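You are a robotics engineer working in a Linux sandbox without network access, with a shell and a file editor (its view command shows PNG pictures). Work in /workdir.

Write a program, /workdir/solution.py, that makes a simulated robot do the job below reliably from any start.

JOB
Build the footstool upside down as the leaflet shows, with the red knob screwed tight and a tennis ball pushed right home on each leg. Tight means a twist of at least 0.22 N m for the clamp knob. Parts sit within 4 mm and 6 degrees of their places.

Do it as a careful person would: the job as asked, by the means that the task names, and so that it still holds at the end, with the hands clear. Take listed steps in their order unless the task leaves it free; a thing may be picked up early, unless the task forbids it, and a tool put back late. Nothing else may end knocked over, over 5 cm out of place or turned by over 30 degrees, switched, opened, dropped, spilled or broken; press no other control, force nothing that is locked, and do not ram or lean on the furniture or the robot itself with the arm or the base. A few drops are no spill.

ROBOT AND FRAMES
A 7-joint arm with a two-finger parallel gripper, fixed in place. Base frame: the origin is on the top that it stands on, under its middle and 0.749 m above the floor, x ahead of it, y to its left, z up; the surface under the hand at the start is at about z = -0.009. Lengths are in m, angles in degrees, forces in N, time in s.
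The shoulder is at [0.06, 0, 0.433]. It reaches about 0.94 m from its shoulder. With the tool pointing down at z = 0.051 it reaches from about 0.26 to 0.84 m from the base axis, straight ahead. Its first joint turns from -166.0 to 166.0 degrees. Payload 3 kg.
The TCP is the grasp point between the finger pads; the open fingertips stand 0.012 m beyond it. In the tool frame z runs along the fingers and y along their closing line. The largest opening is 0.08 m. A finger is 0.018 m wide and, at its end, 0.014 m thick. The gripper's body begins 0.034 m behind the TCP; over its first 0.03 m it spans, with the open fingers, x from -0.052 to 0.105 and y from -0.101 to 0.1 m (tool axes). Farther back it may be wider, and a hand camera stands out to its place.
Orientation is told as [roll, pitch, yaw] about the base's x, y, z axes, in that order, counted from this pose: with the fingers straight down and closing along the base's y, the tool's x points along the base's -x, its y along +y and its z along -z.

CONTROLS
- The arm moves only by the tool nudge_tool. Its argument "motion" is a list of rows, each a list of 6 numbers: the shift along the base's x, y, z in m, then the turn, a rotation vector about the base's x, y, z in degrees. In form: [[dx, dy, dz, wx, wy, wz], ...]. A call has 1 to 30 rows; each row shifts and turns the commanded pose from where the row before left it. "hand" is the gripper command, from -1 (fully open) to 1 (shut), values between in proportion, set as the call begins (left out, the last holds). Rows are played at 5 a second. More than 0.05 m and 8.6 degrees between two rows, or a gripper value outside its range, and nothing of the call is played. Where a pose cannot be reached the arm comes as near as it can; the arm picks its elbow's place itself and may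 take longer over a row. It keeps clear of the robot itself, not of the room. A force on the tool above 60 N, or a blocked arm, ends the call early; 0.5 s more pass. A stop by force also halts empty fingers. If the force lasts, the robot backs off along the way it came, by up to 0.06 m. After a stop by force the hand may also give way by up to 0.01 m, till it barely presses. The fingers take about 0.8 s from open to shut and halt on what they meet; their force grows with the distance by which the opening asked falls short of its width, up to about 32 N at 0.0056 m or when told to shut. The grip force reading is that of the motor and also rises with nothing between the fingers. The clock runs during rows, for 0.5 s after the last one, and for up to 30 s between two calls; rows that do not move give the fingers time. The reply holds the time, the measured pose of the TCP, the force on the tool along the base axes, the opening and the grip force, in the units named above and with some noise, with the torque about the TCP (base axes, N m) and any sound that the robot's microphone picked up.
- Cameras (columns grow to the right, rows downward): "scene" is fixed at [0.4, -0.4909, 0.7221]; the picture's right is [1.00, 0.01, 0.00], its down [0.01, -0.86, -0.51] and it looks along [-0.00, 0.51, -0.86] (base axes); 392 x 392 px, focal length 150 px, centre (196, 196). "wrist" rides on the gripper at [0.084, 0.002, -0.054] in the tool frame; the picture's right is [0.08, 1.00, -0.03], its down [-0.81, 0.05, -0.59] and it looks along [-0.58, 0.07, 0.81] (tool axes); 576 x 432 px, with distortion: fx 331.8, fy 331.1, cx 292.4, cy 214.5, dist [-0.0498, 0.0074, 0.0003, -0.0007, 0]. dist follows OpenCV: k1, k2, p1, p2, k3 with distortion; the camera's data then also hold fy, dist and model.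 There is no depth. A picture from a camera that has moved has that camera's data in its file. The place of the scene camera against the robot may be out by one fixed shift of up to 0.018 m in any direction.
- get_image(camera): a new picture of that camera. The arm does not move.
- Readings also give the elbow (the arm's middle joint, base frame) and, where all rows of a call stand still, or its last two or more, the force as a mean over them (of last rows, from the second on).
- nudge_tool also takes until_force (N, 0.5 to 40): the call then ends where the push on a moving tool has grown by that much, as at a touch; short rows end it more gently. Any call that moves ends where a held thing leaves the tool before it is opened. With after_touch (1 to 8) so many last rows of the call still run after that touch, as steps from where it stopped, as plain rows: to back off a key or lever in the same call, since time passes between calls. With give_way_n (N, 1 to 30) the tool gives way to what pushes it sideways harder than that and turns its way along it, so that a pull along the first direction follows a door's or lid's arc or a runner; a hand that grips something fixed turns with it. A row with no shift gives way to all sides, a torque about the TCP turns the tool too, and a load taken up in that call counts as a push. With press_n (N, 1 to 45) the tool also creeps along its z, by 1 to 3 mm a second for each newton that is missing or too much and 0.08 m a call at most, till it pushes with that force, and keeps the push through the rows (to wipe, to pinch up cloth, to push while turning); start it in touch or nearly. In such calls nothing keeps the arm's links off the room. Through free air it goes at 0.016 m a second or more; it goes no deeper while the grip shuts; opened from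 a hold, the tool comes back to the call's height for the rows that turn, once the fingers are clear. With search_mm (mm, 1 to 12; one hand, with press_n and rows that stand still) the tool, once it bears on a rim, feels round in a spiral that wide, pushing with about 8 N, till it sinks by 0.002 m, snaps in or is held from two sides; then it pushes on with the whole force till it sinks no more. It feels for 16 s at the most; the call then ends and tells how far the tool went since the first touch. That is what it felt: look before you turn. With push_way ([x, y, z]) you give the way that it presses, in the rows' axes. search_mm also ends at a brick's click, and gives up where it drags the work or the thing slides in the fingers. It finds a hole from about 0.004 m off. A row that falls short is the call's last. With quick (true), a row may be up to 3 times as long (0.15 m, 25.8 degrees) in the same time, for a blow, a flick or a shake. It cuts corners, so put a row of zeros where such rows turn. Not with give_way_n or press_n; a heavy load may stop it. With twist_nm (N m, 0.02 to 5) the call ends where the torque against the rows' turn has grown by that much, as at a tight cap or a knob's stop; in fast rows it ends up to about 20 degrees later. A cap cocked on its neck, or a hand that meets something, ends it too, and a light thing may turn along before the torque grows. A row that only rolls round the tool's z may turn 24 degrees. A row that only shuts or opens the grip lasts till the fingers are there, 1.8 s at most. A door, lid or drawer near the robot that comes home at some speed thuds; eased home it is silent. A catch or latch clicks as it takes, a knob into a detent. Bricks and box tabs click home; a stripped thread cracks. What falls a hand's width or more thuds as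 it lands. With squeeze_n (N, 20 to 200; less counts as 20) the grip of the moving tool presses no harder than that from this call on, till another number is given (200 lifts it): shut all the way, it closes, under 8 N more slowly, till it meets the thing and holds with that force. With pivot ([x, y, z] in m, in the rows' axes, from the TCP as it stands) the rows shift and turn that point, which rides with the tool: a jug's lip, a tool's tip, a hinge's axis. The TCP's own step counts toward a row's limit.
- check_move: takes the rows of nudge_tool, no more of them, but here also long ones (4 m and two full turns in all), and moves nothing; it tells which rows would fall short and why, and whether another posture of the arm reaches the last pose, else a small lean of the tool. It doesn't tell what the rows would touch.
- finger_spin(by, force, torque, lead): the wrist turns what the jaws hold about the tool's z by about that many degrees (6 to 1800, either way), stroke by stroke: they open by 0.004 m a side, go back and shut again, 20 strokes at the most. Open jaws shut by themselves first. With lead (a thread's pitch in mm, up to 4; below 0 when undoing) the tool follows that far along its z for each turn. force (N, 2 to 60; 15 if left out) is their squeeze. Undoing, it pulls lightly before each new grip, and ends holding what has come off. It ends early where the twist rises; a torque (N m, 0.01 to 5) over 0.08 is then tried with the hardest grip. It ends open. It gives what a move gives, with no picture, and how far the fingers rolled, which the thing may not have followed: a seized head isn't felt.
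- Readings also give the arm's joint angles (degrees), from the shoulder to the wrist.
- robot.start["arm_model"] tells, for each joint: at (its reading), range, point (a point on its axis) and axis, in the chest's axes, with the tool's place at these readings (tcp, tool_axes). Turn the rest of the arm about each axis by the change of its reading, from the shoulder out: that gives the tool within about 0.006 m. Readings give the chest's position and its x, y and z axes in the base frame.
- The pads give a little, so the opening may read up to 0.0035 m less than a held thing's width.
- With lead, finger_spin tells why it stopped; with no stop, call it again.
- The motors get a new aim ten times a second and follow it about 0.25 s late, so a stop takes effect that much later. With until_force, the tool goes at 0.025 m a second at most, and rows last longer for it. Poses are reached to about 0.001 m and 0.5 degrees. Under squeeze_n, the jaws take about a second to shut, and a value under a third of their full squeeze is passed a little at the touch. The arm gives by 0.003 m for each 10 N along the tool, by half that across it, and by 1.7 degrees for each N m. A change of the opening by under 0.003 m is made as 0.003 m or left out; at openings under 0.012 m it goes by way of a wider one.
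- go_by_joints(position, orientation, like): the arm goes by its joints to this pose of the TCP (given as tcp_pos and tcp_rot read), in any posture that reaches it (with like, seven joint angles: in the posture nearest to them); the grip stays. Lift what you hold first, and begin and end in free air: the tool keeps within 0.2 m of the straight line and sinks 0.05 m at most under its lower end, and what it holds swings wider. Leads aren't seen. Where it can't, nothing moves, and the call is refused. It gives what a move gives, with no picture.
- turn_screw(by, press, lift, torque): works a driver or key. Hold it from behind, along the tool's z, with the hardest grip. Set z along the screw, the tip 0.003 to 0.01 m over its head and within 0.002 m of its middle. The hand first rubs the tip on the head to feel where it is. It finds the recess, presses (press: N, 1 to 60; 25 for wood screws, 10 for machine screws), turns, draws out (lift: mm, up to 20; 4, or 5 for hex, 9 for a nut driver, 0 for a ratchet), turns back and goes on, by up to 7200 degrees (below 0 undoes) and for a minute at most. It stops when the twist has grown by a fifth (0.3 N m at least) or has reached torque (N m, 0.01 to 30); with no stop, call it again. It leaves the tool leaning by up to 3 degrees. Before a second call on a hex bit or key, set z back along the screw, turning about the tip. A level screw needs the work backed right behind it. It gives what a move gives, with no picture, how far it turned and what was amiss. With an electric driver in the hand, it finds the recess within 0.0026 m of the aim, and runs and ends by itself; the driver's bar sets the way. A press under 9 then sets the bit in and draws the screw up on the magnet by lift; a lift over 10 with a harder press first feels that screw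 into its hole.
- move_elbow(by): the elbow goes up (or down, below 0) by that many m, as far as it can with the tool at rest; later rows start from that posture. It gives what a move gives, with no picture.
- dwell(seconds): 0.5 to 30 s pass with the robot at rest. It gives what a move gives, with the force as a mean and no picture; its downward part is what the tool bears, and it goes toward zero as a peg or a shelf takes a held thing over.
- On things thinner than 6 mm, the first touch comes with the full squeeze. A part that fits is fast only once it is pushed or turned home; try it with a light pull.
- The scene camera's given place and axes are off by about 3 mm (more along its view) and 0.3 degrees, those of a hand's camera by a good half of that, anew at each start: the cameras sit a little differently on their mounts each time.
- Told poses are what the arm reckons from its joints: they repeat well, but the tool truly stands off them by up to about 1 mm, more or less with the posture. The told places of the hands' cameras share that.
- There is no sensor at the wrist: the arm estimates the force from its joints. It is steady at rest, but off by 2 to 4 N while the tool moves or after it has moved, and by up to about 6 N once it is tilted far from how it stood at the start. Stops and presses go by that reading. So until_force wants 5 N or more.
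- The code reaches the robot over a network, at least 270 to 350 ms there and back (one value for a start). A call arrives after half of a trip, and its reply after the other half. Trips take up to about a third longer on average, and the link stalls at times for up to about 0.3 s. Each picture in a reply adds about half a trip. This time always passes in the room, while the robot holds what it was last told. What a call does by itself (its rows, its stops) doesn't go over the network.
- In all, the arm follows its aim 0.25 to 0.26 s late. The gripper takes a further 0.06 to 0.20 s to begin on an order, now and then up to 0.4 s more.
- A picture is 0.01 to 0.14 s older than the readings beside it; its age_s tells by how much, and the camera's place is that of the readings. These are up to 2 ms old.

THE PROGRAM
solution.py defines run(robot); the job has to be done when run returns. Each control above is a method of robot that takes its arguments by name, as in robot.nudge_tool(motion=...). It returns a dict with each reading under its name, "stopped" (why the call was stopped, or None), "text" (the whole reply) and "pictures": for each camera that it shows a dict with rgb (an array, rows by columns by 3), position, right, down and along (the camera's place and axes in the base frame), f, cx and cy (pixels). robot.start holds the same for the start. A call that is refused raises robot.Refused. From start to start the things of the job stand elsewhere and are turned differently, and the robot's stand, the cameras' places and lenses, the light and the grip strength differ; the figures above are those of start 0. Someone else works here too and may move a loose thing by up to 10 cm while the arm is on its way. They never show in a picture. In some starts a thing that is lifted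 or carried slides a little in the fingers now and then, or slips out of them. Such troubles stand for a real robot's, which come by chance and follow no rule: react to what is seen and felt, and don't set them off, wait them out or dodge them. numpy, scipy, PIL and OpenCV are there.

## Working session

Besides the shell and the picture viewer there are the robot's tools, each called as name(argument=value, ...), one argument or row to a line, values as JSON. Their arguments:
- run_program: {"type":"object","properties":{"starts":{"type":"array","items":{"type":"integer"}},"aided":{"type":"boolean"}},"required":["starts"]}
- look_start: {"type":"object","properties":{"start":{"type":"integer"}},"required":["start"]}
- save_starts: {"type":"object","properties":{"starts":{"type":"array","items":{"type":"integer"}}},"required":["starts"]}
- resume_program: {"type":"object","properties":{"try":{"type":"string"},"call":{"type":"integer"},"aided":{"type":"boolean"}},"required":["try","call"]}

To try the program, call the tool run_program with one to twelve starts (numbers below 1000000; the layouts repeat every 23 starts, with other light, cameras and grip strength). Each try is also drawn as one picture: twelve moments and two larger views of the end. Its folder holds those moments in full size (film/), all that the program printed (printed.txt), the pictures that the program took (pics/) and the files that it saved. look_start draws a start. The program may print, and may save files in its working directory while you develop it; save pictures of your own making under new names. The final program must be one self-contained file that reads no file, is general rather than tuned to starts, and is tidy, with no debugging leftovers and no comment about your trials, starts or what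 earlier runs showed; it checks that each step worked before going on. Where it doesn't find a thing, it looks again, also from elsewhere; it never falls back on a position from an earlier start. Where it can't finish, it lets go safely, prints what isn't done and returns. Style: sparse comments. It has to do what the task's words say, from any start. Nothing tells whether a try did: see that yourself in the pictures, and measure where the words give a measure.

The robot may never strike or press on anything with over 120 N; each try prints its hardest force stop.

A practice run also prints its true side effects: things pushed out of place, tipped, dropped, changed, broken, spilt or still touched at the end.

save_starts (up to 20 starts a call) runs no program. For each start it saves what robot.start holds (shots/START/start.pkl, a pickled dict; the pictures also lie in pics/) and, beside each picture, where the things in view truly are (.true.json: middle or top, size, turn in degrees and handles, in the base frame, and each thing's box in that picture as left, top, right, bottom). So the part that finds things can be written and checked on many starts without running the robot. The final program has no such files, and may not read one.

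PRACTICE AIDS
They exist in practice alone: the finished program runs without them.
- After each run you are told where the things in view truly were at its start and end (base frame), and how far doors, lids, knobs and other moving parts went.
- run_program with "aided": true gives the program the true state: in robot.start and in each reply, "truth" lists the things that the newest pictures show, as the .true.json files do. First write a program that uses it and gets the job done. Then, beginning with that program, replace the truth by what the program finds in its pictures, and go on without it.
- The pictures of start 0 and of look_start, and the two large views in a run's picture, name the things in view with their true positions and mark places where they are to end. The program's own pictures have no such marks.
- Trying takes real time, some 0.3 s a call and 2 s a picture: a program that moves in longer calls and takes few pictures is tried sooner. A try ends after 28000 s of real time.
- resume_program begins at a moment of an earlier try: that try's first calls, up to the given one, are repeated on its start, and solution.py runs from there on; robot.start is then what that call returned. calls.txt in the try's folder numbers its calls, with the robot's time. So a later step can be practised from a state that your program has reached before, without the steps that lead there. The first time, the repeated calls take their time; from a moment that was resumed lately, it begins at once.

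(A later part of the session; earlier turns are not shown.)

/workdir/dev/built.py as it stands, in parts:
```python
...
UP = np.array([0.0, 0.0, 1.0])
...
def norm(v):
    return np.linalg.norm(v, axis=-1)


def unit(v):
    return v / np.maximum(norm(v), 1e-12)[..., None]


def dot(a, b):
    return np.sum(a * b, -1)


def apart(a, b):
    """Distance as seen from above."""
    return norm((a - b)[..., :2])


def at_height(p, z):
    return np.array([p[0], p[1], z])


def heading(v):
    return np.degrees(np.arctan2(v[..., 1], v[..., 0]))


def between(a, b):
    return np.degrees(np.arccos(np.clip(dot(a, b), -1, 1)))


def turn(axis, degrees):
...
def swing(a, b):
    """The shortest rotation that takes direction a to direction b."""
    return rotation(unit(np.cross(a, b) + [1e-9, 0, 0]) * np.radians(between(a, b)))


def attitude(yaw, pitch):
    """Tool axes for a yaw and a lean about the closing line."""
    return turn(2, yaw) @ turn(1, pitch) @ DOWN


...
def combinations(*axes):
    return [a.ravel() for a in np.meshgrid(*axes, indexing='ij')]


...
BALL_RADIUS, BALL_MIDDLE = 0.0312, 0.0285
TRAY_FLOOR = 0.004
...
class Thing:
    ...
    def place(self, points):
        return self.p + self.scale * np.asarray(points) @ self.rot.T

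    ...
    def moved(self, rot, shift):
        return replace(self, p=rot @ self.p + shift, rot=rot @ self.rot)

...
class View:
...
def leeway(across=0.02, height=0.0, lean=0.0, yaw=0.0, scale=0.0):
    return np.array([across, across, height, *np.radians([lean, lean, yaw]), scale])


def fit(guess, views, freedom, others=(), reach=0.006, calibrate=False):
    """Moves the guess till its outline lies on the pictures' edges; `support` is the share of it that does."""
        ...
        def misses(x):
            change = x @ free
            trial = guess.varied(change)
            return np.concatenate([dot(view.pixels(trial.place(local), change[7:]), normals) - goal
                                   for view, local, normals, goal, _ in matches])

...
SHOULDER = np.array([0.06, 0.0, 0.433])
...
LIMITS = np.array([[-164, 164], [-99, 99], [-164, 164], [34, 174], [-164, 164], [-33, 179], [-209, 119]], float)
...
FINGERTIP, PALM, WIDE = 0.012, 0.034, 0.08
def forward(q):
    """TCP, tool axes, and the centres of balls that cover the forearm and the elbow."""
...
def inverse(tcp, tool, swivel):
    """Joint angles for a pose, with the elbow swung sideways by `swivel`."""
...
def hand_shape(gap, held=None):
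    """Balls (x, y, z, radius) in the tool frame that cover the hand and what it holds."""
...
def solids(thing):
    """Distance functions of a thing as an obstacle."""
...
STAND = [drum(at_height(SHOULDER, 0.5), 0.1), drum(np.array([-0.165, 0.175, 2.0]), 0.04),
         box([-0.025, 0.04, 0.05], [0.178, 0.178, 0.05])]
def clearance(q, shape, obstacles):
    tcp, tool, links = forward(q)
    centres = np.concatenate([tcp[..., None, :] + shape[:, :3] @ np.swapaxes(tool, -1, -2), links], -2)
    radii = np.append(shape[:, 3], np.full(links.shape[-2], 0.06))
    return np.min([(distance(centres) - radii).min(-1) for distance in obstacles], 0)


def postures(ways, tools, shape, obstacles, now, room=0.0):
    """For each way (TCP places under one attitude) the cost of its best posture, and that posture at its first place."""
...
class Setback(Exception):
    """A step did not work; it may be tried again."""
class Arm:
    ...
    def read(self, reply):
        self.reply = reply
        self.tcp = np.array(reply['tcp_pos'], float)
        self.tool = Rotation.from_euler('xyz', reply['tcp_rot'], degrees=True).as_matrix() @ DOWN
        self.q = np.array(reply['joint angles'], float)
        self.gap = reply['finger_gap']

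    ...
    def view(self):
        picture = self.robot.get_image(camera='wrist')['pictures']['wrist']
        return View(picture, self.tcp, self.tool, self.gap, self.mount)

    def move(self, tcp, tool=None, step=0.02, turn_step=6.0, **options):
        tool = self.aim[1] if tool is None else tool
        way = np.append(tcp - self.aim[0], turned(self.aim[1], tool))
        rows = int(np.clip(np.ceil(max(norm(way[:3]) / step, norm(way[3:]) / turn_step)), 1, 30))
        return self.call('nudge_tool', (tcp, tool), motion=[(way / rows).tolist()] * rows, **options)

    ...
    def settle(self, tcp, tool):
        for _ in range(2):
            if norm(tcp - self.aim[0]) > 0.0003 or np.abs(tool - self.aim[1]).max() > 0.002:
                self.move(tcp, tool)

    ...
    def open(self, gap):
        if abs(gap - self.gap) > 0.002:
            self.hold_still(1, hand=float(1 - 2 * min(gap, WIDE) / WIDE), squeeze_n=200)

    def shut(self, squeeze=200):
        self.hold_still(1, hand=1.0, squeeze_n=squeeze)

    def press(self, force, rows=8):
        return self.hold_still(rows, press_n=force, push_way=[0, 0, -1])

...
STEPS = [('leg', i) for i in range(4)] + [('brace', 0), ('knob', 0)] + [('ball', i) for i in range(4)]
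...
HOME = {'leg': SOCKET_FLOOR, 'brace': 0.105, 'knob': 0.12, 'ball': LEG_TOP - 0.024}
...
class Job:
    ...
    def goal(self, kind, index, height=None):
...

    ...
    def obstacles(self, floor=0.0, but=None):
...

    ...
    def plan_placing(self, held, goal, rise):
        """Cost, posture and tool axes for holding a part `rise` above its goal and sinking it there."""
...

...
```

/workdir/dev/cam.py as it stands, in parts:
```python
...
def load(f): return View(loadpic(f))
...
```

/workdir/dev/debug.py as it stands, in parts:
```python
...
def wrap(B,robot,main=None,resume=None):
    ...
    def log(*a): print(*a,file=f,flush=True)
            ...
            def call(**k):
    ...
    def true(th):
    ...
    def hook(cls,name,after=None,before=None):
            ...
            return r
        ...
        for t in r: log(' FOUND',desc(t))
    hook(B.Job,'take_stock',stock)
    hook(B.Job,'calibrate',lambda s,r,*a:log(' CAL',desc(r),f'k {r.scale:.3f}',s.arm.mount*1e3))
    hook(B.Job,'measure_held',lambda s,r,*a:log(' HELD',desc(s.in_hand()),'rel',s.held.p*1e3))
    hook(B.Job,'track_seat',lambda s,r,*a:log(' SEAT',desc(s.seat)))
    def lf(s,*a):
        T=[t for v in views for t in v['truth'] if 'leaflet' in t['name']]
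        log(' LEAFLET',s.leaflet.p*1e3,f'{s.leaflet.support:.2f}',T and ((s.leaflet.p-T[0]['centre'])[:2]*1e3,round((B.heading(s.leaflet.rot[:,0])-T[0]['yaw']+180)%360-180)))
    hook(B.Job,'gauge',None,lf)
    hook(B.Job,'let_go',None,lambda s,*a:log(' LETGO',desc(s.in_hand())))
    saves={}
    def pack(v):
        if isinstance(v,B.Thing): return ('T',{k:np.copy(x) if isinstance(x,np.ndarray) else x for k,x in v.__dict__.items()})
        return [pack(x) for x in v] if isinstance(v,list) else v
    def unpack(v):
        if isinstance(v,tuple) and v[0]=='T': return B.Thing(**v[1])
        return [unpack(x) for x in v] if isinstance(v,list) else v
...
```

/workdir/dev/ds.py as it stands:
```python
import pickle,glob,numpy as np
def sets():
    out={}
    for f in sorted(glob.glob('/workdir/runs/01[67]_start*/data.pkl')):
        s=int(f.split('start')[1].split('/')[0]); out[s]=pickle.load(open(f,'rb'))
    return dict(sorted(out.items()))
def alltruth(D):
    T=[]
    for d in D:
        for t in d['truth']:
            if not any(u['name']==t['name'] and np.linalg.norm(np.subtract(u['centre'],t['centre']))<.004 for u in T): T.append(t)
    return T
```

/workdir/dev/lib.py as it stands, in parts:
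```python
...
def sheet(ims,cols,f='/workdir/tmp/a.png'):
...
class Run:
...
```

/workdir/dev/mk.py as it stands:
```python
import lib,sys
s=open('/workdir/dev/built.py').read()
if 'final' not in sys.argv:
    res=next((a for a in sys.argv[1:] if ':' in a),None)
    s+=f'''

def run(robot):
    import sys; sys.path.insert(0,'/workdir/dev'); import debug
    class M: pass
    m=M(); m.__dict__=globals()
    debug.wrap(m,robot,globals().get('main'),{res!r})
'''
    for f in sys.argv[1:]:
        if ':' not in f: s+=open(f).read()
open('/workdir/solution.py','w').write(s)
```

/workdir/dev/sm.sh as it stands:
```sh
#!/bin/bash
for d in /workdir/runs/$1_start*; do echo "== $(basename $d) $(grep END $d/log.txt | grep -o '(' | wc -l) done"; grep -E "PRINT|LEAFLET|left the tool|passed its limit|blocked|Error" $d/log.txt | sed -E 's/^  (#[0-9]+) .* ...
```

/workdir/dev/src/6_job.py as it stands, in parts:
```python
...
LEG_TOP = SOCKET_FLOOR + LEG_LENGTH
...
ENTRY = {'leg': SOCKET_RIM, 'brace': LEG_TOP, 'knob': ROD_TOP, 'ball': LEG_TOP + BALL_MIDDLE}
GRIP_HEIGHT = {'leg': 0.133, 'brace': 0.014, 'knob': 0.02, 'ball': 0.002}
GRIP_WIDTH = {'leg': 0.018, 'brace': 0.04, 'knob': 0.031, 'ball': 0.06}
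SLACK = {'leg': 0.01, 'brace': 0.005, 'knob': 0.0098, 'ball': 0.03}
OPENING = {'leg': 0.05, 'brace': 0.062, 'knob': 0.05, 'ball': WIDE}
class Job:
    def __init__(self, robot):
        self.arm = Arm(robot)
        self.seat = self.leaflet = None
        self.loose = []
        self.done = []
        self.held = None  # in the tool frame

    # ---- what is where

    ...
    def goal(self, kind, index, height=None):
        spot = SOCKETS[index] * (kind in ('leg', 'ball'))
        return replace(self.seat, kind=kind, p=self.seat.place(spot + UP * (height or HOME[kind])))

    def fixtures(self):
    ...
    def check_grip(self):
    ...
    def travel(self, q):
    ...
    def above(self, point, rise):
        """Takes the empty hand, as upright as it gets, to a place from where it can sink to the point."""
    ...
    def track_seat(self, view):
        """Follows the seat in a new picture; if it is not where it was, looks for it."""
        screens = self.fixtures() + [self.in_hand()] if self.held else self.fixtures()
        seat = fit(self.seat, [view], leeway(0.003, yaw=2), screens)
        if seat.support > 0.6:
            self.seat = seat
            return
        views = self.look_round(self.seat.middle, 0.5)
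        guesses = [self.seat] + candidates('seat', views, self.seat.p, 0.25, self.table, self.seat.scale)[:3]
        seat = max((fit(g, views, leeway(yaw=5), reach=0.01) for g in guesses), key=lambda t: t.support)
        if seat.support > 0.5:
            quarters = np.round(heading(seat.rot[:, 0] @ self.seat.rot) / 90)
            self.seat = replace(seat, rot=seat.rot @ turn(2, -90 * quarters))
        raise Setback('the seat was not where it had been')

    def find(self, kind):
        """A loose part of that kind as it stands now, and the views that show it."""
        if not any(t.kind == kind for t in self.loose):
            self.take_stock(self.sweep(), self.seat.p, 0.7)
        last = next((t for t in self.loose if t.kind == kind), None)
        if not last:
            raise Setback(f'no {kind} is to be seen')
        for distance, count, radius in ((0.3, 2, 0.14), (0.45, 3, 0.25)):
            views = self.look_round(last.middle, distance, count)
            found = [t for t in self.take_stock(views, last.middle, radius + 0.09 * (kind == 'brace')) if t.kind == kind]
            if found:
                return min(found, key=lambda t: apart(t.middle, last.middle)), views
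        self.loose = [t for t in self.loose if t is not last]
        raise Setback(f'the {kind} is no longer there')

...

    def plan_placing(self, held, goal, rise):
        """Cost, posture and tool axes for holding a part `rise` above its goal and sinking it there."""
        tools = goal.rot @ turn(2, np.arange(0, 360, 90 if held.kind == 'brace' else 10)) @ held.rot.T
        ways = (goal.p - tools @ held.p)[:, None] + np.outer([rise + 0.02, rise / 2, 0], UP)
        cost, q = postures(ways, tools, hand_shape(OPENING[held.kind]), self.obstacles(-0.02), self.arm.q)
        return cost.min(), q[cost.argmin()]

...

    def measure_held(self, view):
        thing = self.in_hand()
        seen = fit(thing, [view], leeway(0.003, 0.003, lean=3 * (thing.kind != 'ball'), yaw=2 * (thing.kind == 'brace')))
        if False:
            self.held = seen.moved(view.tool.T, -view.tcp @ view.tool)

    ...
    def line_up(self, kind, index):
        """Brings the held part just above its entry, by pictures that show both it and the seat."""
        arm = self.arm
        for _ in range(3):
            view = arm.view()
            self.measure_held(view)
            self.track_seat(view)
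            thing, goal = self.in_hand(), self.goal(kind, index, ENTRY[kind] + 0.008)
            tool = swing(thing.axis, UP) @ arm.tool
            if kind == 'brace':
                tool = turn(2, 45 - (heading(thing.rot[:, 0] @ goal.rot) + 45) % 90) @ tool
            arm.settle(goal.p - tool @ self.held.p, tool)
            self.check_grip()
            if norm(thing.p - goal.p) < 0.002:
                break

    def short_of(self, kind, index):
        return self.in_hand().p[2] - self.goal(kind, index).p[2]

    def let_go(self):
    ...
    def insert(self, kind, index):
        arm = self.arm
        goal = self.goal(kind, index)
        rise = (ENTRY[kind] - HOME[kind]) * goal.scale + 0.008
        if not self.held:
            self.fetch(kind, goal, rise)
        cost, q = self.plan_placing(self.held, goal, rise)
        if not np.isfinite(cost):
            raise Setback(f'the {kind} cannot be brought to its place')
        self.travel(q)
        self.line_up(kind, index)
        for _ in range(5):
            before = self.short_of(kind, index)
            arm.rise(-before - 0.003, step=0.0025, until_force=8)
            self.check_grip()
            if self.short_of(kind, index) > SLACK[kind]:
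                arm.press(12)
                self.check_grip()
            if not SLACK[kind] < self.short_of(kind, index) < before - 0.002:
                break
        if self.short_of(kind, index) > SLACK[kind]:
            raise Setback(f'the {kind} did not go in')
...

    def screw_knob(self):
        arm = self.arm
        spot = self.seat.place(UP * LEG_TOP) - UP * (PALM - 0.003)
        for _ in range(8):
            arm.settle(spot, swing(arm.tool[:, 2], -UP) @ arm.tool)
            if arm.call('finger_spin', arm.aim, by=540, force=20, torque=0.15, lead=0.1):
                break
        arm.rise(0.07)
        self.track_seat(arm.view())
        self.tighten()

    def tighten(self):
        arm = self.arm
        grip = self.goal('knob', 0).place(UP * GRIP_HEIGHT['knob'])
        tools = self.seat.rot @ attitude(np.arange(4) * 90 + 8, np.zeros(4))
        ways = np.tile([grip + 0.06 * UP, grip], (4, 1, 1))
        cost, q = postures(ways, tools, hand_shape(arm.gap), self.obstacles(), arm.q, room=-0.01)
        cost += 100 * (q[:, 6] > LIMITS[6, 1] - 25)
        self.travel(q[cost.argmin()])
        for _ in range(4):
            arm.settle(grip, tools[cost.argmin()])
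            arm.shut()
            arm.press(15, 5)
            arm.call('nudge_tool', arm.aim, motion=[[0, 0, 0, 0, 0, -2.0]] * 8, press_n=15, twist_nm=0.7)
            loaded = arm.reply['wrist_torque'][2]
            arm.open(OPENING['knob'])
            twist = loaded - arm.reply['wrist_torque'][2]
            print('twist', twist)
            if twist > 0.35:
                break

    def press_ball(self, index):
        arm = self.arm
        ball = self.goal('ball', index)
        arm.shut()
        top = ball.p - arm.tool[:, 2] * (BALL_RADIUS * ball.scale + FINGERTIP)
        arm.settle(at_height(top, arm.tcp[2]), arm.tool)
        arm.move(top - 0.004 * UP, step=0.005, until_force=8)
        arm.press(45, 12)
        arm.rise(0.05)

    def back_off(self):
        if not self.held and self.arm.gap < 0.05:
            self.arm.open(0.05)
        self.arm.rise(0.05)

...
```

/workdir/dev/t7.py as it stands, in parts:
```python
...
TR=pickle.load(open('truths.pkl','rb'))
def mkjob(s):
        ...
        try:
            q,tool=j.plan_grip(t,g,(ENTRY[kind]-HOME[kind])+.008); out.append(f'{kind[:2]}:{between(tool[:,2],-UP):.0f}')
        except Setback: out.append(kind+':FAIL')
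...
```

```bash
cd /workdir/dev
cat > t9.py <<'E'
from t7 import *
j=mkjob(21); j.done=STEPS[:6]; j.loose=[t for t in j.loose if t.kind=='ball']
t=max(j.loose,key=lambda t:apart(t.p,SHOULDER)); print(t.p)
yaws,pitches=combinations(np.arange(0,360,15),np.arange(-70,71,10)); tools=attitude(yaws,pitches)
for name,ob in (('all',j.obstacles(-.015,t)),('none',STAND)):
  for wn,w in (('back',lambda b:[-b,-b/2,0*b,0*b+.06*UP]),('only',lambda b:[0*b])):
    c,q=postures(t.p+np.stack(w(tools[:,:,2]*.08),1),tools,hand_shape(.08),ob,j.arm.q)
    print(name,wn,[(int(yaws[i]),int(pitches[i]),round(c[i])) for i in np.argsort(c)[:8] if np.isfinite(c[i])],q[c.argmin()].round())
for p in range(-70,71,10):
    tool=attitude(0,p); print(p,[round(min(99,j.plan_placing(t.moved(tool.T,-t.p@tool),j.goal('ball',i),.06)[0])) for i in range(4)],end='; ')
E
python3 t9.py
```

```text
[0.83 0.37 0.03]
all back [] [ 42. 104.  -0.  27.  72. -41. -49.]
all only [] [ 38. 104.   0.  27.  68. -38. -48.]
none back [] [ 42. 104.  -0.  27.  72. -41. -49.]
none only [] [ 38. 104.   0.  27.  68. -38. -48.]
-70 [13, 2, 99, 99]; -60 [7, 4, 9, 12]; -50 [5, 5, 5, 9]; -40 [6, 6, 6, 6]; -30 [6, 6, 7, 6]; -20 [7, 6, 6, 7]; -10 [7, 6, 7, 7]; 0 [6, 6, 6, 6]; 10 [7, 6, 7, 7]; 20 [6, 6, 7, 6]; 30 [6, 6, 6, 6]; 40 [5, 5, 5, 5]; 50 [7, 4, 8, 4]; 60 [7, 3, 99, 3]; 70 [12, 2, 99, 2]; 
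```

```bash
cd /workdir/dev && cat > t9.py <<'E'
from t7 import *
j=mkjob(21); j.done=STEPS[:6]; j.loose=[]
yaws,pitches=combinations(np.arange(0,360,15),np.arange(-60,61,5)); tools=attitude(yaws,pitches)
k=(tools[:,:,2]@[.9,.43,0])>.2; tools=tools[k]
for off in (0,.006):
 print('off',off,'x:',np.arange(.76,.85,.01))
 for y in np.arange(.43,.32,-.02):
  row=[]
  for x in np.arange(.76,.85,.01):
    b=tools[:,:,2]*.06; p=np.array([x,y,.027])-tools[:,:,2]*off
    c,q=postures(p[:,None]+np.stack([-b,0*b,0*b+.06*UP],1),tools,hand_shape(.08),j.obstacles(-.015),j.arm.q); row.append(round(min(99,c.min())))
  print(round(y,2),row)
import pickle; print([(a['range']) for a in pickle.load(open('../shots/0/start.pkl','rb'))['arm_model']['joints']])
# farthest things in all layouts
import json
for s in range(23):
    T=[]
    for f in glob.glob(f'../shots/{s}/pics/*.true.json'):
        d=json.load(open(f)); T+=d if isinstance(d,list) else d['things']
    if s in TR: T+=TR[s]
    P=np.array([t['centre'] for t in T if t['name'].split()[-1] in HOME]); print(s,round(apart(P,SHOULDER).max(),2) if len(P) else None,end='; ')
E
python3 t9.py
```

```text
off 0 x: [0.76 0.77 0.78 0.79 0.8  0.81 0.82 0.83 0.84]
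0.43 [1, 1, 4, 99, 99, 99, 99, 99, 99]
0.41 [1, 1, 1, 1, 14, 99, 99, 99, 99]
0.39 [1, 1, 1, 1, 1, 11, 99, 99, 99]
0.37 [1, 1, 1, 1, 1, 1, 12, 99, 99]
0.35 [1, 1, 1, 1, 1, 1, 3, 15, 99]
0.33 [1, 1, 1, 1, 1, 1, 1, 5, 21]
off 0.006 x: [0.76 0.77 0.78 0.79 0.8  0.81 0.82 0.83 0.84]
0.43 [1, 1, 2, 11, 99, 99, 99, 99, 99]
0.41 [1, 1, 1, 1, 5, 99, 99, 99, 99]
0.39 [1, 1, 1, 1, 1, 2, 99, 99, 99]
0.37 [1, 1, 1, 1, 1, 1, 3, 99, 99]
0.35 [1, 1, 1, 1, 1, 1, 1, 6, 99]
0.33 [1, 1, 1, 1, 1, 1, 1, 1, 9]Traceback (most recent call last):
  File "/workdir/dev/t9.py", line 13, in <module>
    import pickle; print([(a['range']) for a in pickle.load(open('../shots/0/start.pkl','rb'))['arm_model']['joints']])
                                                ~~~~~~~~~~~~~~~~~~~~~~~~~~~~~~~~~~~~~~~~~~~~~~~~~~~~~~~~~~~^^^^^^^^^^
KeyError: 'joints'
```

```bash
cd /workdir/dev && python3 -c "
from lib import *
r=Run('020_start21'); n=len(r.V)
sheet([cv2.imread(r.files[i]) for i in (n-1,n-2)],2)"
```

```text
(no output)
```

View /workdir/tmp/a.png

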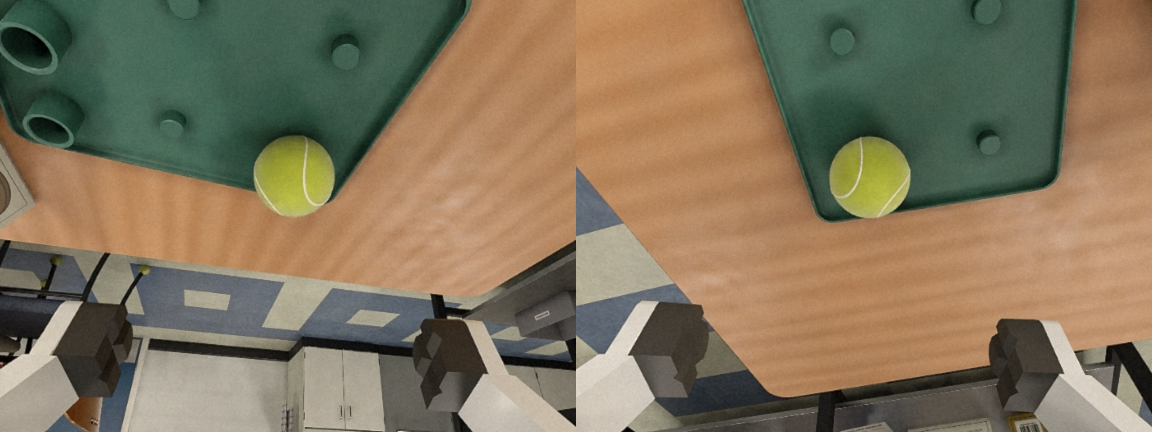

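```bash
cd /workdir/dev && python3 - <<'E'
s=open('src/6_job.py').read()
a=s.index("    def plan_placing"); b=s.index("    def measure_held")
s=s[:a]+'''    def plan_placing(self, held, index):
        """Cost and posture for holding a part above its entry, from where it can sink to its place."""
        kind = held.kind
        goal = self.goal(kind, index, 0.0)
        tools = goal.rot @ turn(2, np.arange(0, 360, 90 if kind == 'brace' else 10)) @ held.rot.T
        heights = np.linspace(ENTRY[kind] + HOVER, RELEASE[kind], 3)
        ways = goal.place(np.outer(heights, UP)) - (tools @ held.p)[:, None]
        cost, q = postures(ways, tools, hand_shape(OPENING[kind]), self.obstacles(-0.02), self.arm.q)
        return cost.min(), q[cost.argmin()]

    def plan_grip(self, thing, index):
        """Posture before the approach, tool axes and grip point (in the part's frame) of the best grip."""
        kind = thing.kind
        frame = thing.rot if kind == 'brace' else turn(2, heading(thing.p - SHOULDER))
        yaws, pitches = combinations(np.arange(0, 360, 90 if kind == 'brace' else 15), np.arange(-50, 51, 10))
        tools = frame @ attitude(yaws, pitches)
        back = tools[:, :, 2] * (0.08 if kind == 'ball' else 0.06)
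        for short in (0, 0.005, 0.009):
            tcp = thing.place(UP * GRIP_HEIGHT[kind]) + short * unit(SHOULDER - thing.p)
            ways = tcp + np.stack([-back, -back / 2, 0 * back, 0 * back + 0.06 * UP], 1)
            cost, q = postures(ways, tools, hand_shape(OPENING[kind]), self.obstacles(-0.015, thing), self.arm.q)
            cost += np.abs(pitches) / 2
            judged = set()
            while np.isfinite(cost.min()):
                i = cost.argmin()
                if pitches[i] in judged:
                    return q[i], tools[i], (tcp - thing.p) @ thing.rot / thing.scale
                judged.add(pitches[i])
                cost[pitches == pitches[i]] += self.plan_placing(thing.moved(tools[i].T, -tcp @ tools[i]), index)[0]
        raise Setback(f'the {kind} cannot be gripped where it is')

    def fetch(self, kind, index):
        arm = self.arm
        arm.open(WIDE)
        thing, views = self.find(kind)
        self.loose.sort(key=lambda t: t is thing)
        q, tool, spot = self.plan_grip(thing, index)
        self.travel(q)
        others = [t for t in self.fixtures() + self.loose if t is not thing]
        freedom = leeway(0.005, 0.002, lean=1.5 * (kind == 'leg'), yaw=3 * (kind == 'brace'))
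        views.append(arm.view())
        fine = fit(thing, views, freedom, others)
        if fit(fine, views[-1:], leeway(0.0005), others, reach=0).support < 0.45:
            self.loose.sort(key=lambda t: t is not thing)
            raise Setback(f'the {kind} has been moved')
        tcp = fine.place(spot)
        tool = fine.rot @ thing.rot.T @ tool if kind == 'brace' else tool
        arm.open(OPENING[kind])
        arm.settle(tcp - tool[:, 2] * dot(tcp - arm.tcp, tool[:, 2]), tool)
        if arm.move(tcp, tool, step=0.005, until_force=8) and norm(arm.tcp - tcp) > 0.004:
            raise Setback(f'something is in the way of the fingers at the {kind}')
        arm.settle(tcp, tool)
        arm.shut(20 if kind == 'ball' else 200)
        if abs(arm.gap - GRIP_WIDTH[kind] * thing.scale) > 0.004:
            raise Setback(f'the fingers missed the {kind}')
        self.loose.remove(thing)
        self.held = fine.moved(arm.tool.T, -arm.tcp @ arm.tool)
        self.held.p[1] -= self.held.place(UP * GRIP_HEIGHT[kind])[1]
        arm.rise(0.065, step=0.01)
        self.check_grip()
        self.measure_held(arm.view())

'''+s[b:]
s=s.replace("(height or HOME[kind])","(HOME[kind] if height is None else height)")
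s=s.replace("SLACK = {'leg': 0.01, 'brace': 0.005, 'knob': 0.0098, 'ball': 0.03}","RELEASE = dict(HOME, knob=0.127, ball=LEG_TOP - 0.012)\nHOVER = 0.03\nSLACK = {'leg': 0.01, 'brace': 0.005, 'knob': 0.0028, 'ball': 0.02}")
s=s.replace("self.goal(kind, index).p[2]\n","self.goal(kind, index, RELEASE[kind]).p[2]\n")
s=s.replace('''        goal = self.goal(kind, index)
        rise = (ENTRY[kind] - HOME[kind]) * goal.scale + 0.008
        if not self.held:
            self.fetch(kind, goal, rise)
        cost, q = self.plan_placing(self.held, goal, rise)
''','''        if not self.held:
            self.fetch(kind, index)
        cost, q = self.plan_placing(self.held, index)
''')
s=s.replace("arm.rise(-before - 0.003,","arm.rise(-before - 0.004,")
s=s.replace('''        seat = fit(self.seat, [view], leeway(0.003, yaw=2), screens)
        if seat.support > 0.6:
            self.seat = seat
            return
''','''        for yaw in (0, -5, -10, -15, 5, -20, -25):
            seat = fit(replace(self.seat, rot=self.seat.rot @ turn(2, yaw)), [view], leeway(0.003, yaw=2), screens)
            if seat.support > 0.7:
                self.seat = seat
                return
''')
a=s.index("    def screw_knob"); b=s.index("    def back_off")
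s=s[:a]+'''    def screw_knob(self):
        """Runs the knob down by its top, where the hand can turn above the legs, then tightens it in a full grip."""
        arm = self.arm
        for least in (0.45, 0.35, 0.25):
            spot = self.seat.place(UP * LEG_TOP) - UP * (PALM - 0.003)
            for _ in range(6):
                arm.settle(spot, swing(arm.tool[:, 2], -UP) @ arm.tool)
                if arm.call('finger_spin', arm.aim, by=540, force=20, torque=0.2, lead=0.1):
                    break
            arm.rise(0.05)
            self.track_seat(arm.view())
            if self.tighten(least):
                return
        raise Setback('the knob does not get tight')

    def tighten(self, least):
        """Short strokes between the legs, pressing down so that the seat stays, till the twist reaches `least`."""
        arm = self.arm
        grip = UP * (HOME['knob'] + GRIP_HEIGHT['knob'])
        grips = attitude(np.arange(4) * 90 + 8, np.zeros(4))
        ways = np.tile(self.seat.place([grip + 0.06 * UP, grip]), (4, 1, 1))
        cost, q = postures(ways, self.seat.rot @ grips, hand_shape(arm.gap), self.obstacles(), arm.q, room=-0.01)
        best = np.argmin(cost + 100 * (q[:, 6] > LIMITS[6, 1] - 25))
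        self.travel(q[best])
        for _ in range(7):
            arm.settle(self.seat.place(grip), self.seat.rot @ grips[best])
            arm.shut()
            twists = []
            for _ in range(8):
                arm.call('nudge_tool', arm.aim, motion=[[0, 0, 0, 0, 0, -2]], press_n=8)
                twists.append(arm.reply['wrist_torque'][2])
            arm.open(OPENING['knob'])
            twist = np.mean(twists[2:]) - arm.reply['wrist_torque'][2]
            self.track_seat(arm.view())
            self.twist = twist
            if twist > least:
                return True
        return False

    def press_ball(self, index):
        arm = self.arm
        top = self.goal('ball', index).place(UP * BALL_RADIUS)
        arm.shut()
        if between(arm.tool[:, 2], -UP) > 5:
            self.above(top + FINGERTIP * UP, 0.05)
        corner = np.array([np.clip(-0.05 * arm.tool[2, 0], -0.008, 0.008), 0, FINGERTIP])
        tcp = top - arm.tool @ corner
        arm.settle(at_height(tcp, arm.tcp[2]), arm.tool)
        arm.move(tcp - 0.004 * UP, step=0.004, until_force=8)
        arm.press(45, 12)
        arm.rise(0.06)
        self.track_seat(arm.view())

'''+s[b:]
s=s.replace("for _ in range(3):\n                try:","for _ in range(4):\n                try:")
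open('src/6_job.py','w').write(s)
s=open('debug.py').read()
s=s.replace("    hook(B.Job,'gauge'","    hook(B.Job,'tighten',lambda s,r,*a:log('TIGHT',r,round(s.twist,2)))\n    hook(B.Job,'gauge'")
open('debug.py','w').write(s)
s=open('t7.py').read()
s=s.replace("q,tool=j.plan_grip(t,g,(ENTRY[kind]-HOME[kind])+.008)","q,tool,spot=j.plan_grip(t,i)")
open('t7.py','w').write(s)
E
sed -i 's/PRINT|LEAFLET/PRINT|TIGHT/' sm.sh; python3 mk.py; python3 t7.py 21
```

```text
21 le:0 le:0 le:0 le:0 br:0 kn:0 ba:0 ba:0 ball:FAIL ba:40
```

```bash
cd /workdir/dev && cat > t9.py <<'E'
from t7 import *
j=mkjob(21); j.done=STEPS[:6]; t=max([t for t in j.loose if t.kind=='ball'],key=lambda t:apart(t.p,SHOULDER)); j.loose=[]
print(pickle.load(open('../shots/0/start.pkl','rb'))['arm_model'].keys())
for short in (.005,.009,.012):
  p=t.p+.002*UP+short*unit(SHOULDER-t.p); print(norm(p-SHOULDER))
  for yaw,pi in ((0,-40),(180,40)):
    tool=turn(2,heading(p-SHOULDER))@attitude(yaw,pi); q=inverse(p,tool,np.array(0.)); 
    print(short,yaw,q.round(),norm(forward(q)[0]-p).round(4),[clearance(q,hand_shape(.08),[o]).round(3).item() for o in solids(j.leaflet)])
E
python3 t9.py
```

```text
dict_keys(['at', 'range', 'point', 'axis', 'slides', 'tcp', 'tool_axes'])
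0.9435741567691034
0.005 0 [25. 98. -0. 31.  0. 11.  0.] 0.0 [-0.021, 0.033]
0.005 180 [  25.   98.   -0.   31.   -0.   11. -180.] 0.0 [-0.021, 0.033]
0.9395741641299765
0.009 0 [25. 93.  0. 40. -0.  7.  0.] 0.0 [-0.005, 0.041]
0.009 180 [  25.   93.    0.   40.   -0.    7. -180.] 0.0 [-0.005, 0.041]
0.9365741696918931
0.012 0 [25. 91. -0. 43. -0.  5.  0.] 0.0 [0.001, 0.044]
0.012 180 [  25.   91.    0.   43.   -0.    5. -180.] 0.0 [0.001, 0.044]
```

```bash
cd /workdir/dev && python3 - <<'E'
s=open('src/6_job.py').read()
s=s.replace("        self.done = []\n","        self.done = []\n        self.pegs = []  # where balls were taken from\n        self.misses = []  # place and closing line of grips that came to nothing\n")
s=s.replace('''        last = next((t for t in self.loose if t.kind == kind), None)
''','''        last = min((t for t in self.loose if t.kind == kind), default=None,
                   key=lambda t: apart(t.p, SHOULDER) + sum(apart(t.middle, p) < 0.01 for p, _ in self.misses))
''')
s=s.replace('''        raise Setback(f'the {kind} cannot be gripped where it is')
''','''        self.misses.append((thing.middle, UP))
        if apart(thing.p, SHOULDER) > 0.8:
            self.pull_tray(thing)
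        raise Setback(f'the {kind} cannot be gripped where it is')

    def pull_tray(self, thing):
        """Draws the thing's tray a little nearer, once, by an empty peg."""
        arm = self.arm
        for peg in [p for p in self.pegs if apart(p, thing.p) < 0.16]:
            grip = at_height(peg, self.table + TRAY_FLOOR + FINGERTIP + 0.003)
            self.above(grip, 0.07)
            arm.open(0.045)
            arm.move(grip, step=0.005, until_force=8)
            arm.shut()
            if arm.gap > 0.008:
                arm.move(arm.tcp + 0.025 * unit(at_height(SHOULDER - thing.p, 0)), step=0.003)
                self.pegs = []
            arm.open(0.045)
            arm.rise(0.07)
            if not self.pegs:
                return
''')
s=s.replace("        self.loose.sort(key=lambda t: t is thing)\n","").replace("            self.loose.sort(key=lambda t: t is not thing)\n","")
s=s.replace("        self.travel(q)\n        others =","        self.misses.append((thing.middle, tool[:, 1]))\n        self.travel(q)\n        others =")
s=s.replace("        self.loose.remove(thing)\n","        self.loose.remove(thing)\n        self.misses.pop()\n        self.pegs += [thing.p] * (kind == 'ball')\n")
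s=s.replace("            cost += np.abs(pitches) / 2\n","            cost += np.abs(pitches) / 2 + sum(8 * (tools[:, :, 1] @ y) ** 2 for p, y in self.misses if apart(p, thing.middle) < 0.01)\n")
open('src/6_job.py','w').write(s)
E
python3 mk.py
```

```text
(no output)
```

run_program(
  starts=[0,1,2,3,5,6,8,9,14,21],
  aided=true,
)

```text
start 0: the program ran to its end; ended at 252 s after 117 calls; force stops 0; side effects: fs leg3 is still touched; picture: runs/024_start0/film.png
truly, at the start (base frame, m): footstool leg middle [0.622, 0.117, 0.07], turned -122.0 degrees; footstool leg middle [0.162, -0.327, 0.07], turned 3.0 degrees; footstool leg middle [0.553, 0.06, 0.07], turned 29.0 degrees; footstool leg middle [0.134, -0.416, 0.07], turned -45.0 degrees; cross brace middle [0.042, -0.302, 0.002], turned -37.0 degrees; tennis ball middle [0.549, 0.154, 0.024], turned -107.0 degrees; tennis ball middle [0.488, 0.082, 0.024], turned -140.0 degrees; tennis ball middle [0.477, 0.214, 0.024], turned -16.0 degrees; tennis ball middle [0.416, 0.142, 0.024], turned 2.0 degrees; clamp knob middle [0.235, -0.367, 0.002], turned 16.0 degrees; tennis ball tray middle [0.508, 0.127, 0.005], turned -130.0 degrees; footstool leaflet middle [0.701, -0.032, 0.118], turned -132.0 degrees
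truly, at the end (base frame, m): footstool leg middle [0.622, 0.117, 0.07], turned -122.0 degrees; footstool leg middle [0.371, -0.03, 0.089], turned 136.0 degrees; footstool leg middle [0.553, 0.06, 0.07], turned 29.0 degrees; footstool leg middle [0.307, -0.298, 0.392], turned -9.0 degrees; cross brace middle [0.042, -0.302, 0.002], turned -37.0 degrees; tennis ball middle [0.549, 0.154, 0.024], turned -107.0 degrees; tennis ball middle [0.488, 0.082, 0.024], turned -140.0 degrees; tennis ball middle [0.477, 0.214, 0.024], turned -16.0 degrees; clamp knob middle [0.235, -0.367, 0.002], turned 16.0 degrees

start 1: the program ran to its end; ended at 1134 s after 603 calls; force stops 0; side effects: none; picture: runs/024_start1/film.png
truly, at the start (base frame, m): footstool leg middle [0.415, 0.46, 0.081], turned -80.0 degrees; footstool leg middle [0.343, -0.223, 0.081], turned -151.0 degrees; footstool leg middle [0.415, 0.39, 0.081], turned 158.0 degrees; footstool leg middle [0.342, -0.293, 0.081], turned -135.0 degrees; cross brace middle [0.223, -0.21, 0.009], turned 93.0 degrees; tennis ball middle [0.33, 0.44, 0.032], turned 114.0 degrees; tennis ball middle [0.33, 0.341, 0.032], turned 152.0 degrees; tennis ball middle [0.23, 0.44, 0.032], turned 132.0 degrees; tennis ball middle [0.23, 0.341, 0.032], turned 83.0 degrees; clamp knob middle [0.426, -0.181, 0.009], turned 150.0 degrees; footstool leaflet middle [0.569, 0.393, 0.125], turned -93.0 degrees; tennis ball tray middle [0.315, 0.39, 0.012], turned -90.0 degrees; footstool seat middle [0.314, 0.12, 0.066], turned -108.0 degrees
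truly, at the end (base frame, m): footstool leg middle [0.396, 0.162, 0.101], turned -137.0 degrees; footstool leg middle [0.356, 0.038, 0.101], turned 119.0 degrees; footstool leg middle [0.233, 0.078, 0.101], turned -122.0 degrees; cross brace middle [0.314, 0.12, 0.114], turned 162.0 degrees; tennis ball middle [0.396, 0.162, 0.156], turned 47.0 degrees; tennis ball middle [0.233, 0.078, 0.157], turned 164.0 degrees; tennis ball middle [0.356, 0.038, 0.156], turned 105.0 degrees; tennis ball middle [0.273, 0.202, 0.156], turned -96.0 degrees; clamp knob middle [0.314, 0.12, 0.133], turned 123.0 degrees; footstool seat middle [0.314, 0.12, 0.066], turned -108.0 degrees; footstool leaflet middle [0.569, 0.393, 0.125], turned -93.0 degrees; tennis ball tray middle [0.315, 0.391, 0.012], turned -90.0 degrees

start 2: the program ran to its end; ended at 832 s after 319 calls; force stops 0; side effects: none; picture: runs/024_start2/film.png
truly, at the start (base frame, m): footstool leg middle [0.623, 0.098, 0.079], turned 11.0 degrees; footstool leg middle [0.209, -0.381, 0.079], turned 139.0 degrees; footstool leg middle [0.575, 0.047, 0.079], turned -134.0 degrees; footstool leg middle [0.17, -0.439, 0.079], turned -171.0 degrees; cross brace middle [0.09, -0.315, 0.007], turned 67.0 degrees; tennis ball middle [0.548, 0.142, 0.03], turned 94.0 degrees; tennis ball middle [0.479, 0.07, 0.03], turned 7.0 degrees; tennis ball middle [0.511, 0.219, 0.03], turned 88.0 degrees; tennis ball middle [0.407, 0.138, 0.03], turned 89.0 degrees; clamp knob middle [0.261, -0.329, 0.011], turned -37.0 degrees; tennis ball tray middle [0.503, 0.116, 0.01], turned -134.0 degrees; footstool leaflet middle [0.7, -0.037, 0.118], turned -131.0 degrees
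truly, at the end (base frame, m): footstool leg middle [0.35, -0.182, 0.099], turned -97.0 degrees; footstool leg middle [0.415, -0.07, 0.099], turned 80.0 degrees; footstool leg middle [0.238, -0.119, 0.099], turned 127.0 degrees; footstool leg middle [0.302, -0.006, 0.099], turned 108.0 degrees; cross brace middle [0.326, -0.094, 0.112], turned 150.0 degrees; tennis ball middle [0.415, -0.07, 0.154], turned 105.0 degrees; tennis ball middle [0.238, -0.119, 0.153], turned 27.0 degrees; tennis ball middle [0.35, -0.182, 0.154], turned 89.0 degrees; tennis ball middle [0.302, -0.006, 0.153], turned 11.0 degrees; clamp knob middle [0.326, -0.094, 0.131], turned -88.0 degrees; footstool seat middle [0.326, -0.094, 0.064], turned 150.0 degrees; tennis ball tray middle [0.502, 0.116, 0.01], turned -134.0 degrees; footstool leaflet middle [0.7, -0.037, 0.118], turned -131.0 degrees

start 3: the program ran to its end; ended at 827 s after 343 calls; force stops 0; side effects: none; picture: runs/024_start3/film.png
truly, at the start (base frame, m): footstool leg middle [0.636, 0.086, 0.069], turned 47.0 degrees; footstool leg middle [0.36, 0.605, 0.069], turned -112.0 degrees; footstool leg middle [0.606, 0.144, 0.069], turned 9.0 degrees; footstool leg middle [0.321, 0.656, 0.069], turned 119.0 degrees; cross brace middle [0.47, 0.672, 0.002], turned -58.0 degrees; tennis ball middle [0.697, 0.14, 0.023], turned -91.0 degrees; tennis ball middle [0.654, 0.221, 0.023], turned 160.0 degrees; tennis ball middle [0.779, 0.183, 0.023], turned 15.0 degrees; tennis ball middle [0.736, 0.265, 0.023], turned 173.0 degrees; clamp knob middle [0.386, 0.562, 0.005], turned 3.0 degrees
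truly, at the end (base frame, m): footstool leg middle [0.514, 0.343, 0.087], turned -127.0 degrees; footstool leg middle [0.57, 0.503, 0.087], turned 15.0 degrees; footstool leg middle [0.622, 0.395, 0.087], turned 53.0 degrees; cross brace middle [0.541, 0.422, 0.099], turned -64.0 degrees; tennis ball middle [0.462, 0.451, 0.138], turned -26.0 degrees; tennis ball middle [0.57, 0.503, 0.138], turned -155.0 degrees; tennis ball middle [0.622, 0.395, 0.138], turned 20.0 degrees; tennis ball middle [0.514, 0.343, 0.138], turned -132.0 degrees; clamp knob middle [0.542, 0.423, 0.117], turned -83.0 degrees; footstool seat middle [0.542, 0.423, 0.054], turned 116.0 degrees; tennis ball tray middle [0.687, 0.187, 0.004], turned 118.0 degrees; brace tray middle [0.434, 0.66, 0.004], turned 127.0 degrees; footstool leaflet middle [0.492, 0.04, 0.118], turned 121.0 degrees

start 5: the program ran to its end; ended at 949 s after 418 calls; force stops 0; side effects: none; picture: runs/024_start5/film.png
truly, at the start (base frame, m): footstool leg middle [0.331, 0.624, 0.081], turned -124.0 degrees; footstool leg middle [0.441, 0.026, 0.081], turned 72.0 degrees; footstool leg middle [0.341, 0.555, 0.081], turned -39.0 degrees; footstool leg middle [0.482, -0.03, 0.081], turned 115.0 degrees; cross brace middle [0.325, -0.045, 0.01], turned 133.0 degrees; tennis ball middle [0.25, 0.592, 0.033], turned -131.0 degrees; tennis ball middle [0.265, 0.494, 0.033], turned 37.0 degrees; tennis ball middle [0.171, 0.715, 0.029], turned -88.0 degrees; tennis ball middle [0.167, 0.479, 0.033], turned -168.0 degrees; clamp knob middle [0.403, 0.05, 0.013], turned 66.0 degrees; footstool leaflet middle [0.489, 0.598, 0.125], turned -83.0 degrees; footstool seat middle [0.306,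 0.279, 0.066], turned -116.0 degrees; tennis ball tray middle [0.243, 0.54, 0.012], turned -82.0 degrees
truly, at the end (base frame, m): footstool leg middle [0.392, 0.309, 0.101], turned -101.0 degrees; footstool leg middle [0.276, 0.364, 0.101], turned 76.0 degrees; footstool leg middle [0.337, 0.193, 0.101], turned -125.0 degrees; footstool leg middle [0.221, 0.248, 0.101], turned -141.0 degrees; cross brace middle [0.306, 0.278, 0.114], turned -115.0 degrees; tennis ball middle [0.337, 0.193, 0.155], turned -125.0 degrees; tennis ball middle [0.221, 0.248, 0.155], turned 22.0 degrees; tennis ball middle [0.392, 0.309, 0.155], turned -83.0 degrees; tennis ball middle [0.276, 0.364, 0.155], turned 147.0 degrees; clamp knob middle [0.306, 0.278, 0.133], turned -19.0 degrees; footstool seat middle [0.306, 0.278, 0.066], turned -115.0 degrees; footstool leaflet middle [0.489, 0.598, 0.125], turned -83.0 degrees; tennis ball tray middle [0.243, 0.541, 0.012], turned -82.0 degrees; brace tray middle [0.361, -0.034, 0.012], turned -54.0 degrees

start 6: the program ran to its end; ended at 219 s after 118 calls; force stops 0; side effects: fs leg3 is still touched; picture: runs/024_start6/film.png
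truly, at the start (base frame, m): footstool leg middle [0.79, 0.207, 0.073], turned -20.0 degrees; footstool leg middle [0.09, 0.245, 0.073], turned 108.0 degrees; footstool leg middle [0.725, 0.206, 0.073], turned 135.0 degrees; footstool leg middle [0.061, 0.274, 0.073], turned 98.0 degrees; cross brace middle [0.179, 0.341, 0.006], turned -143.0 degrees; tennis ball middle [0.77, 0.285, 0.027], turned 9.0 degrees; tennis ball middle [0.678, 0.284, 0.027], turned 89.0 degrees; tennis ball middle [0.769, 0.378, 0.027], turned -175.0 degrees; tennis ball middle [0.676, 0.376, 0.027], turned 140.0 degrees; clamp knob middle [0.19, 0.207, 0.009], turned -42.0 degrees; brace tray middle [0.164, 0.318, 0.009], turned 148.0 degrees; footstool seat middle [0.457, 0.268, 0.059], turned -118.0 degrees
truly, at the end (base frame, m): footstool leg middle [0.79, 0.207, 0.073], turned -20.0 degrees; footstool leg middle [0.433, 0.349, 0.091], turned -12.0 degrees; footstool leg middle [0.725, 0.206, 0.073], turned 135.0 degrees; footstool leg middle [0.375, 0.243, 0.161], turned 43.0 degrees; cross brace middle [0.179, 0.341, 0.006], turned -143.0 degrees; tennis ball middle [0.77, 0.285, 0.027], turned 9.0 degrees; tennis ball middle [0.678, 0.284, 0.027], turned 89.0 degrees; tennis ball middle [0.769, 0.378, 0.027], turned -175.0 degrees; tennis ball middle [0.676, 0.376, 0.027], turned 140.0 degrees; clamp knob middle [0.19, 0.207, 0.009], turned -42.0 degrees; footstool seat middle [0.457, 0.268, 0.059], turned -118.0 degrees; brace tray middle [0.164, 0.318, 0.009], turned 148.0 degrees; tennis ball tray middle [0.724, 0.298, 0.009], turned -179.0 degrees; footstool leaflet middle [0.735, 0.049, 0.119], turned -176.0 degrees

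start 8: the program ran to its end; ended at 197 s after 89 calls; force stops 0; side effects: fs leg1 is still touched; picture: runs/024_start8/film.png
truly, at the start (base frame, m): footstool leg middle [0.093, -0.701, 0.08], turned 38.0 degrees; footstool leg middle [0.194, -0.024, 0.08], turned -50.0 degrees; footstool leg middle [0.101, -0.633, 0.08], turned 107.0 degrees; footstool leg middle [0.19, 0.045, 0.08], turned 2.0 degrees; cross brace middle [0.339, -0.003, 0.009], turned -89.0 degrees; tennis ball middle [0.179, -0.691, 0.032], turned -127.0 degrees; tennis ball middle [0.189, -0.593, 0.032], turned -148.0 degrees; tennis ball middle [0.276, -0.702, 0.032], turned -178.0 degrees; tennis ball middle [0.287, -0.604, 0.032], turned 79.0 degrees; clamp knob middle [0.196, -0.066, 0.013], turned -63.0 degrees; footstool leaflet middle [-0.054, -0.622, 0.124], turned 83.0 degrees
truly, at the end (base frame, m): footstool leg middle [0.093, -0.701, 0.08], turned 38.0 degrees; footstool leg middle [0.373, -0.492, 0.404], turned -76.0 degrees; footstool leg middle [0.101, -0.633, 0.08], turned 107.0 degrees; footstool leg middle [0.19, 0.045, 0.08], turned 2.0 degrees; cross brace middle [0.339, -0.003, 0.009], turned -89.0 degrees; tennis ball middle [0.179, -0.691, 0.032], turned -127.0 degrees; tennis ball middle [0.189, -0.593, 0.032], turned -148.0 degrees; tennis ball middle [0.276, -0.702, 0.032], turned -178.0 degrees; tennis ball middle [0.287, -0.604, 0.032], turned 79.0 degrees; clamp knob middle [0.196, -0.066, 0.013], turned -63.0 degrees

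start 9: the program ran to its end; ended at 242 s after 115 calls; force stops 0; side effects: fs leg3 is still touched; picture: runs/024_start9/film.png
truly, at the start (base frame, m): footstool leg middle [0.587, 0.182, 0.078], turned -40.0 degrees; footstool leg middle [0.239, -0.299, 0.078], turned -165.0 degrees; footstool leg middle [0.575, 0.125, 0.078], turned -124.0 degrees; footstool leg middle [0.211, -0.361, 0.078], turned -84.0 degrees; cross brace middle [0.133, -0.257, 0.008], turned -105.0 degrees; tennis ball middle [0.538, 0.214, 0.031], turned 152.0 degrees; tennis ball middle [0.479, 0.137, 0.031], turned 173.0 degrees; tennis ball middle [0.526, 0.347, 0.027], turned -43.0 degrees; tennis ball middle [0.402, 0.196, 0.031], turned 173.0 degrees; clamp knob middle [0.331, -0.29, 0.008], turned 50.0 degrees; tennis ball tray middle [0.497, 0.184, 0.011], turned -127.0 degrees; footstool leaflet middle [0.701, 0.049, 0.127], turned -127.0 degrees
truly, at the end (base frame, m): footstool leg middle [0.587, 0.182, 0.078], turned -40.0 degrees; footstool leg middle [0.334, 0.048, 0.098], turned -64.0 degrees; footstool leg middle [0.575, 0.125, 0.078], turned -124.0 degrees; footstool leg middle [0.594, 0.012, 0.358], turned 75.0 degrees; cross brace middle [0.133, -0.257, 0.008], turned -105.0 degrees; tennis ball middle [0.538, 0.214, 0.031], turned 152.0 degrees; tennis ball middle [0.479, 0.137, 0.031], turned 173.0 degrees; tennis ball middle [0.526, 0.347, 0.027], turned -43.0 degrees; tennis ball middle [0.402, 0.196, 0.031], turned 173.0 degrees; clamp knob middle [0.331, -0.29, 0.008], turned 50.0 degrees; footstool leaflet middle [0.701, 0.049, 0.127], turned -127.0 degrees

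start 14: the program ran to its end; ended at 327 s after 166 calls; force stops 0; side effects: fs leg0 is still touched; picture: runs/024_start14/film.png
truly, at the start (base frame, m): footstool leg middle [0.632, 0.093, 0.08], turned 123.0 degrees; footstool leg middle [0.15, -0.436, 0.08], turned 108.0 degrees; footstool leg middle [0.587, 0.044, 0.08], turned 148.0 degrees; footstool leg middle [0.093, -0.472, 0.08], turned 150.0 degrees; cross brace middle [0.085, -0.319, 0.011], turned -62.0 degrees; tennis ball middle [0.559, 0.134, 0.033], turned -111.0 degrees; tennis ball middle [0.494, 0.064, 0.033], turned 167.0 degrees; tennis ball middle [0.489, 0.199, 0.033], turned -56.0 degrees; tennis ball middle [0.424, 0.129, 0.033], turned -141.0 degrees; footstool leaflet middle [0.7, -0.062, 0.132], turned -136.0 degrees; footstool seat middle [0.319, -0.097, 0.065], turned -152.0 degrees; tennis ball tray middle [0.516, 0.109, 0.013], turned -133.0 degrees
truly, at the end (base frame, m): footstool leg middle [0.398, -0.122, 0.173], turned 122.0 degrees; footstool leg middle [0.343, -0.012, 0.099], turned 107.0 degrees; footstool leg middle [0.293, -0.181, 0.099], turned 107.0 degrees; footstool leg middle [0.234, -0.072, 0.099], turned 118.0 degrees; cross brace middle [0.085, -0.319, 0.011], turned -62.0 degrees; tennis ball middle [0.559, 0.134, 0.033], turned -111.0 degrees; tennis ball middle [0.494, 0.064, 0.033], turned 167.0 degrees; tennis ball middle [0.489, 0.199, 0.033], turned -56.0 degrees; tennis ball middle [0.424, 0.129, 0.033], turned -141.0 degrees; footstool seat middle [0.318, -0.097, 0.065], turned -152.0 degrees; footstool leaflet middle [0.7, -0.062, 0.132], turned -136.0 degrees; tennis ball tray middle [0.516, 0.109, 0.013],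 turned -133.0 degrees; brace tray middle [0.099, -0.355, 0.013], turned -148.0 degrees

start 21: the program ran to its end; ended at 947 s after 382 calls; force stops 0; side effects: fs ball2 is still touched; picture: runs/024_start21/film.png
truly, at the start (base frame, m): footstool leg middle [0.721, 0.225, 0.074], turned -82.0 degrees; footstool leg middle [0.211, 0.556, 0.074], turned -174.0 degrees; footstool leg middle [0.673, 0.273, 0.074], turned -25.0 degrees; footstool leg middle [0.147, 0.578, 0.074], turned -128.0 degrees; cross brace middle [0.26, 0.661, 0.004], turned -23.0 degrees; tennis ball middle [0.766, 0.297, 0.026], turned -84.0 degrees; tennis ball middle [0.697, 0.366, 0.026], turned 19.0 degrees; tennis ball middle [0.835, 0.367, 0.026], turned 47.0 degrees; tennis ball middle [0.766, 0.435, 0.026], turned 102.0 degrees; clamp knob middle [0.267, 0.522, 0.007], turned 143.0 degrees; footstool leaflet middle [0.589, 0.14, 0.115], turned 141.0 degrees; footstool seat middle [0.507, 0.503, 0.059], turned 180.0 degrees
truly, at the end (base frame, m): footstool leg middle [0.587, 0.545, 0.094], turned -49.0 degrees; footstool leg middle [0.467, 0.587, 0.094], turned 123.0 degrees; footstool leg middle [0.545, 0.425, 0.094], turned -40.0 degrees; footstool leg middle [0.425, 0.467, 0.094], turned 151.0 degrees; cross brace middle [0.506, 0.506, 0.106], turned -109.0 degrees; tennis ball middle [0.426, 0.467, 0.147], turned -3.0 degrees; tennis ball middle [0.467, 0.587, 0.147], turned 19.0 degrees; tennis ball middle [0.434, 0.353, 0.439], turned 101.0 degrees; tennis ball middle [0.545, 0.425, 0.147], turned -7.0 degrees; clamp knob middle [0.506, 0.506, 0.125], turned 170.0 degrees
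```

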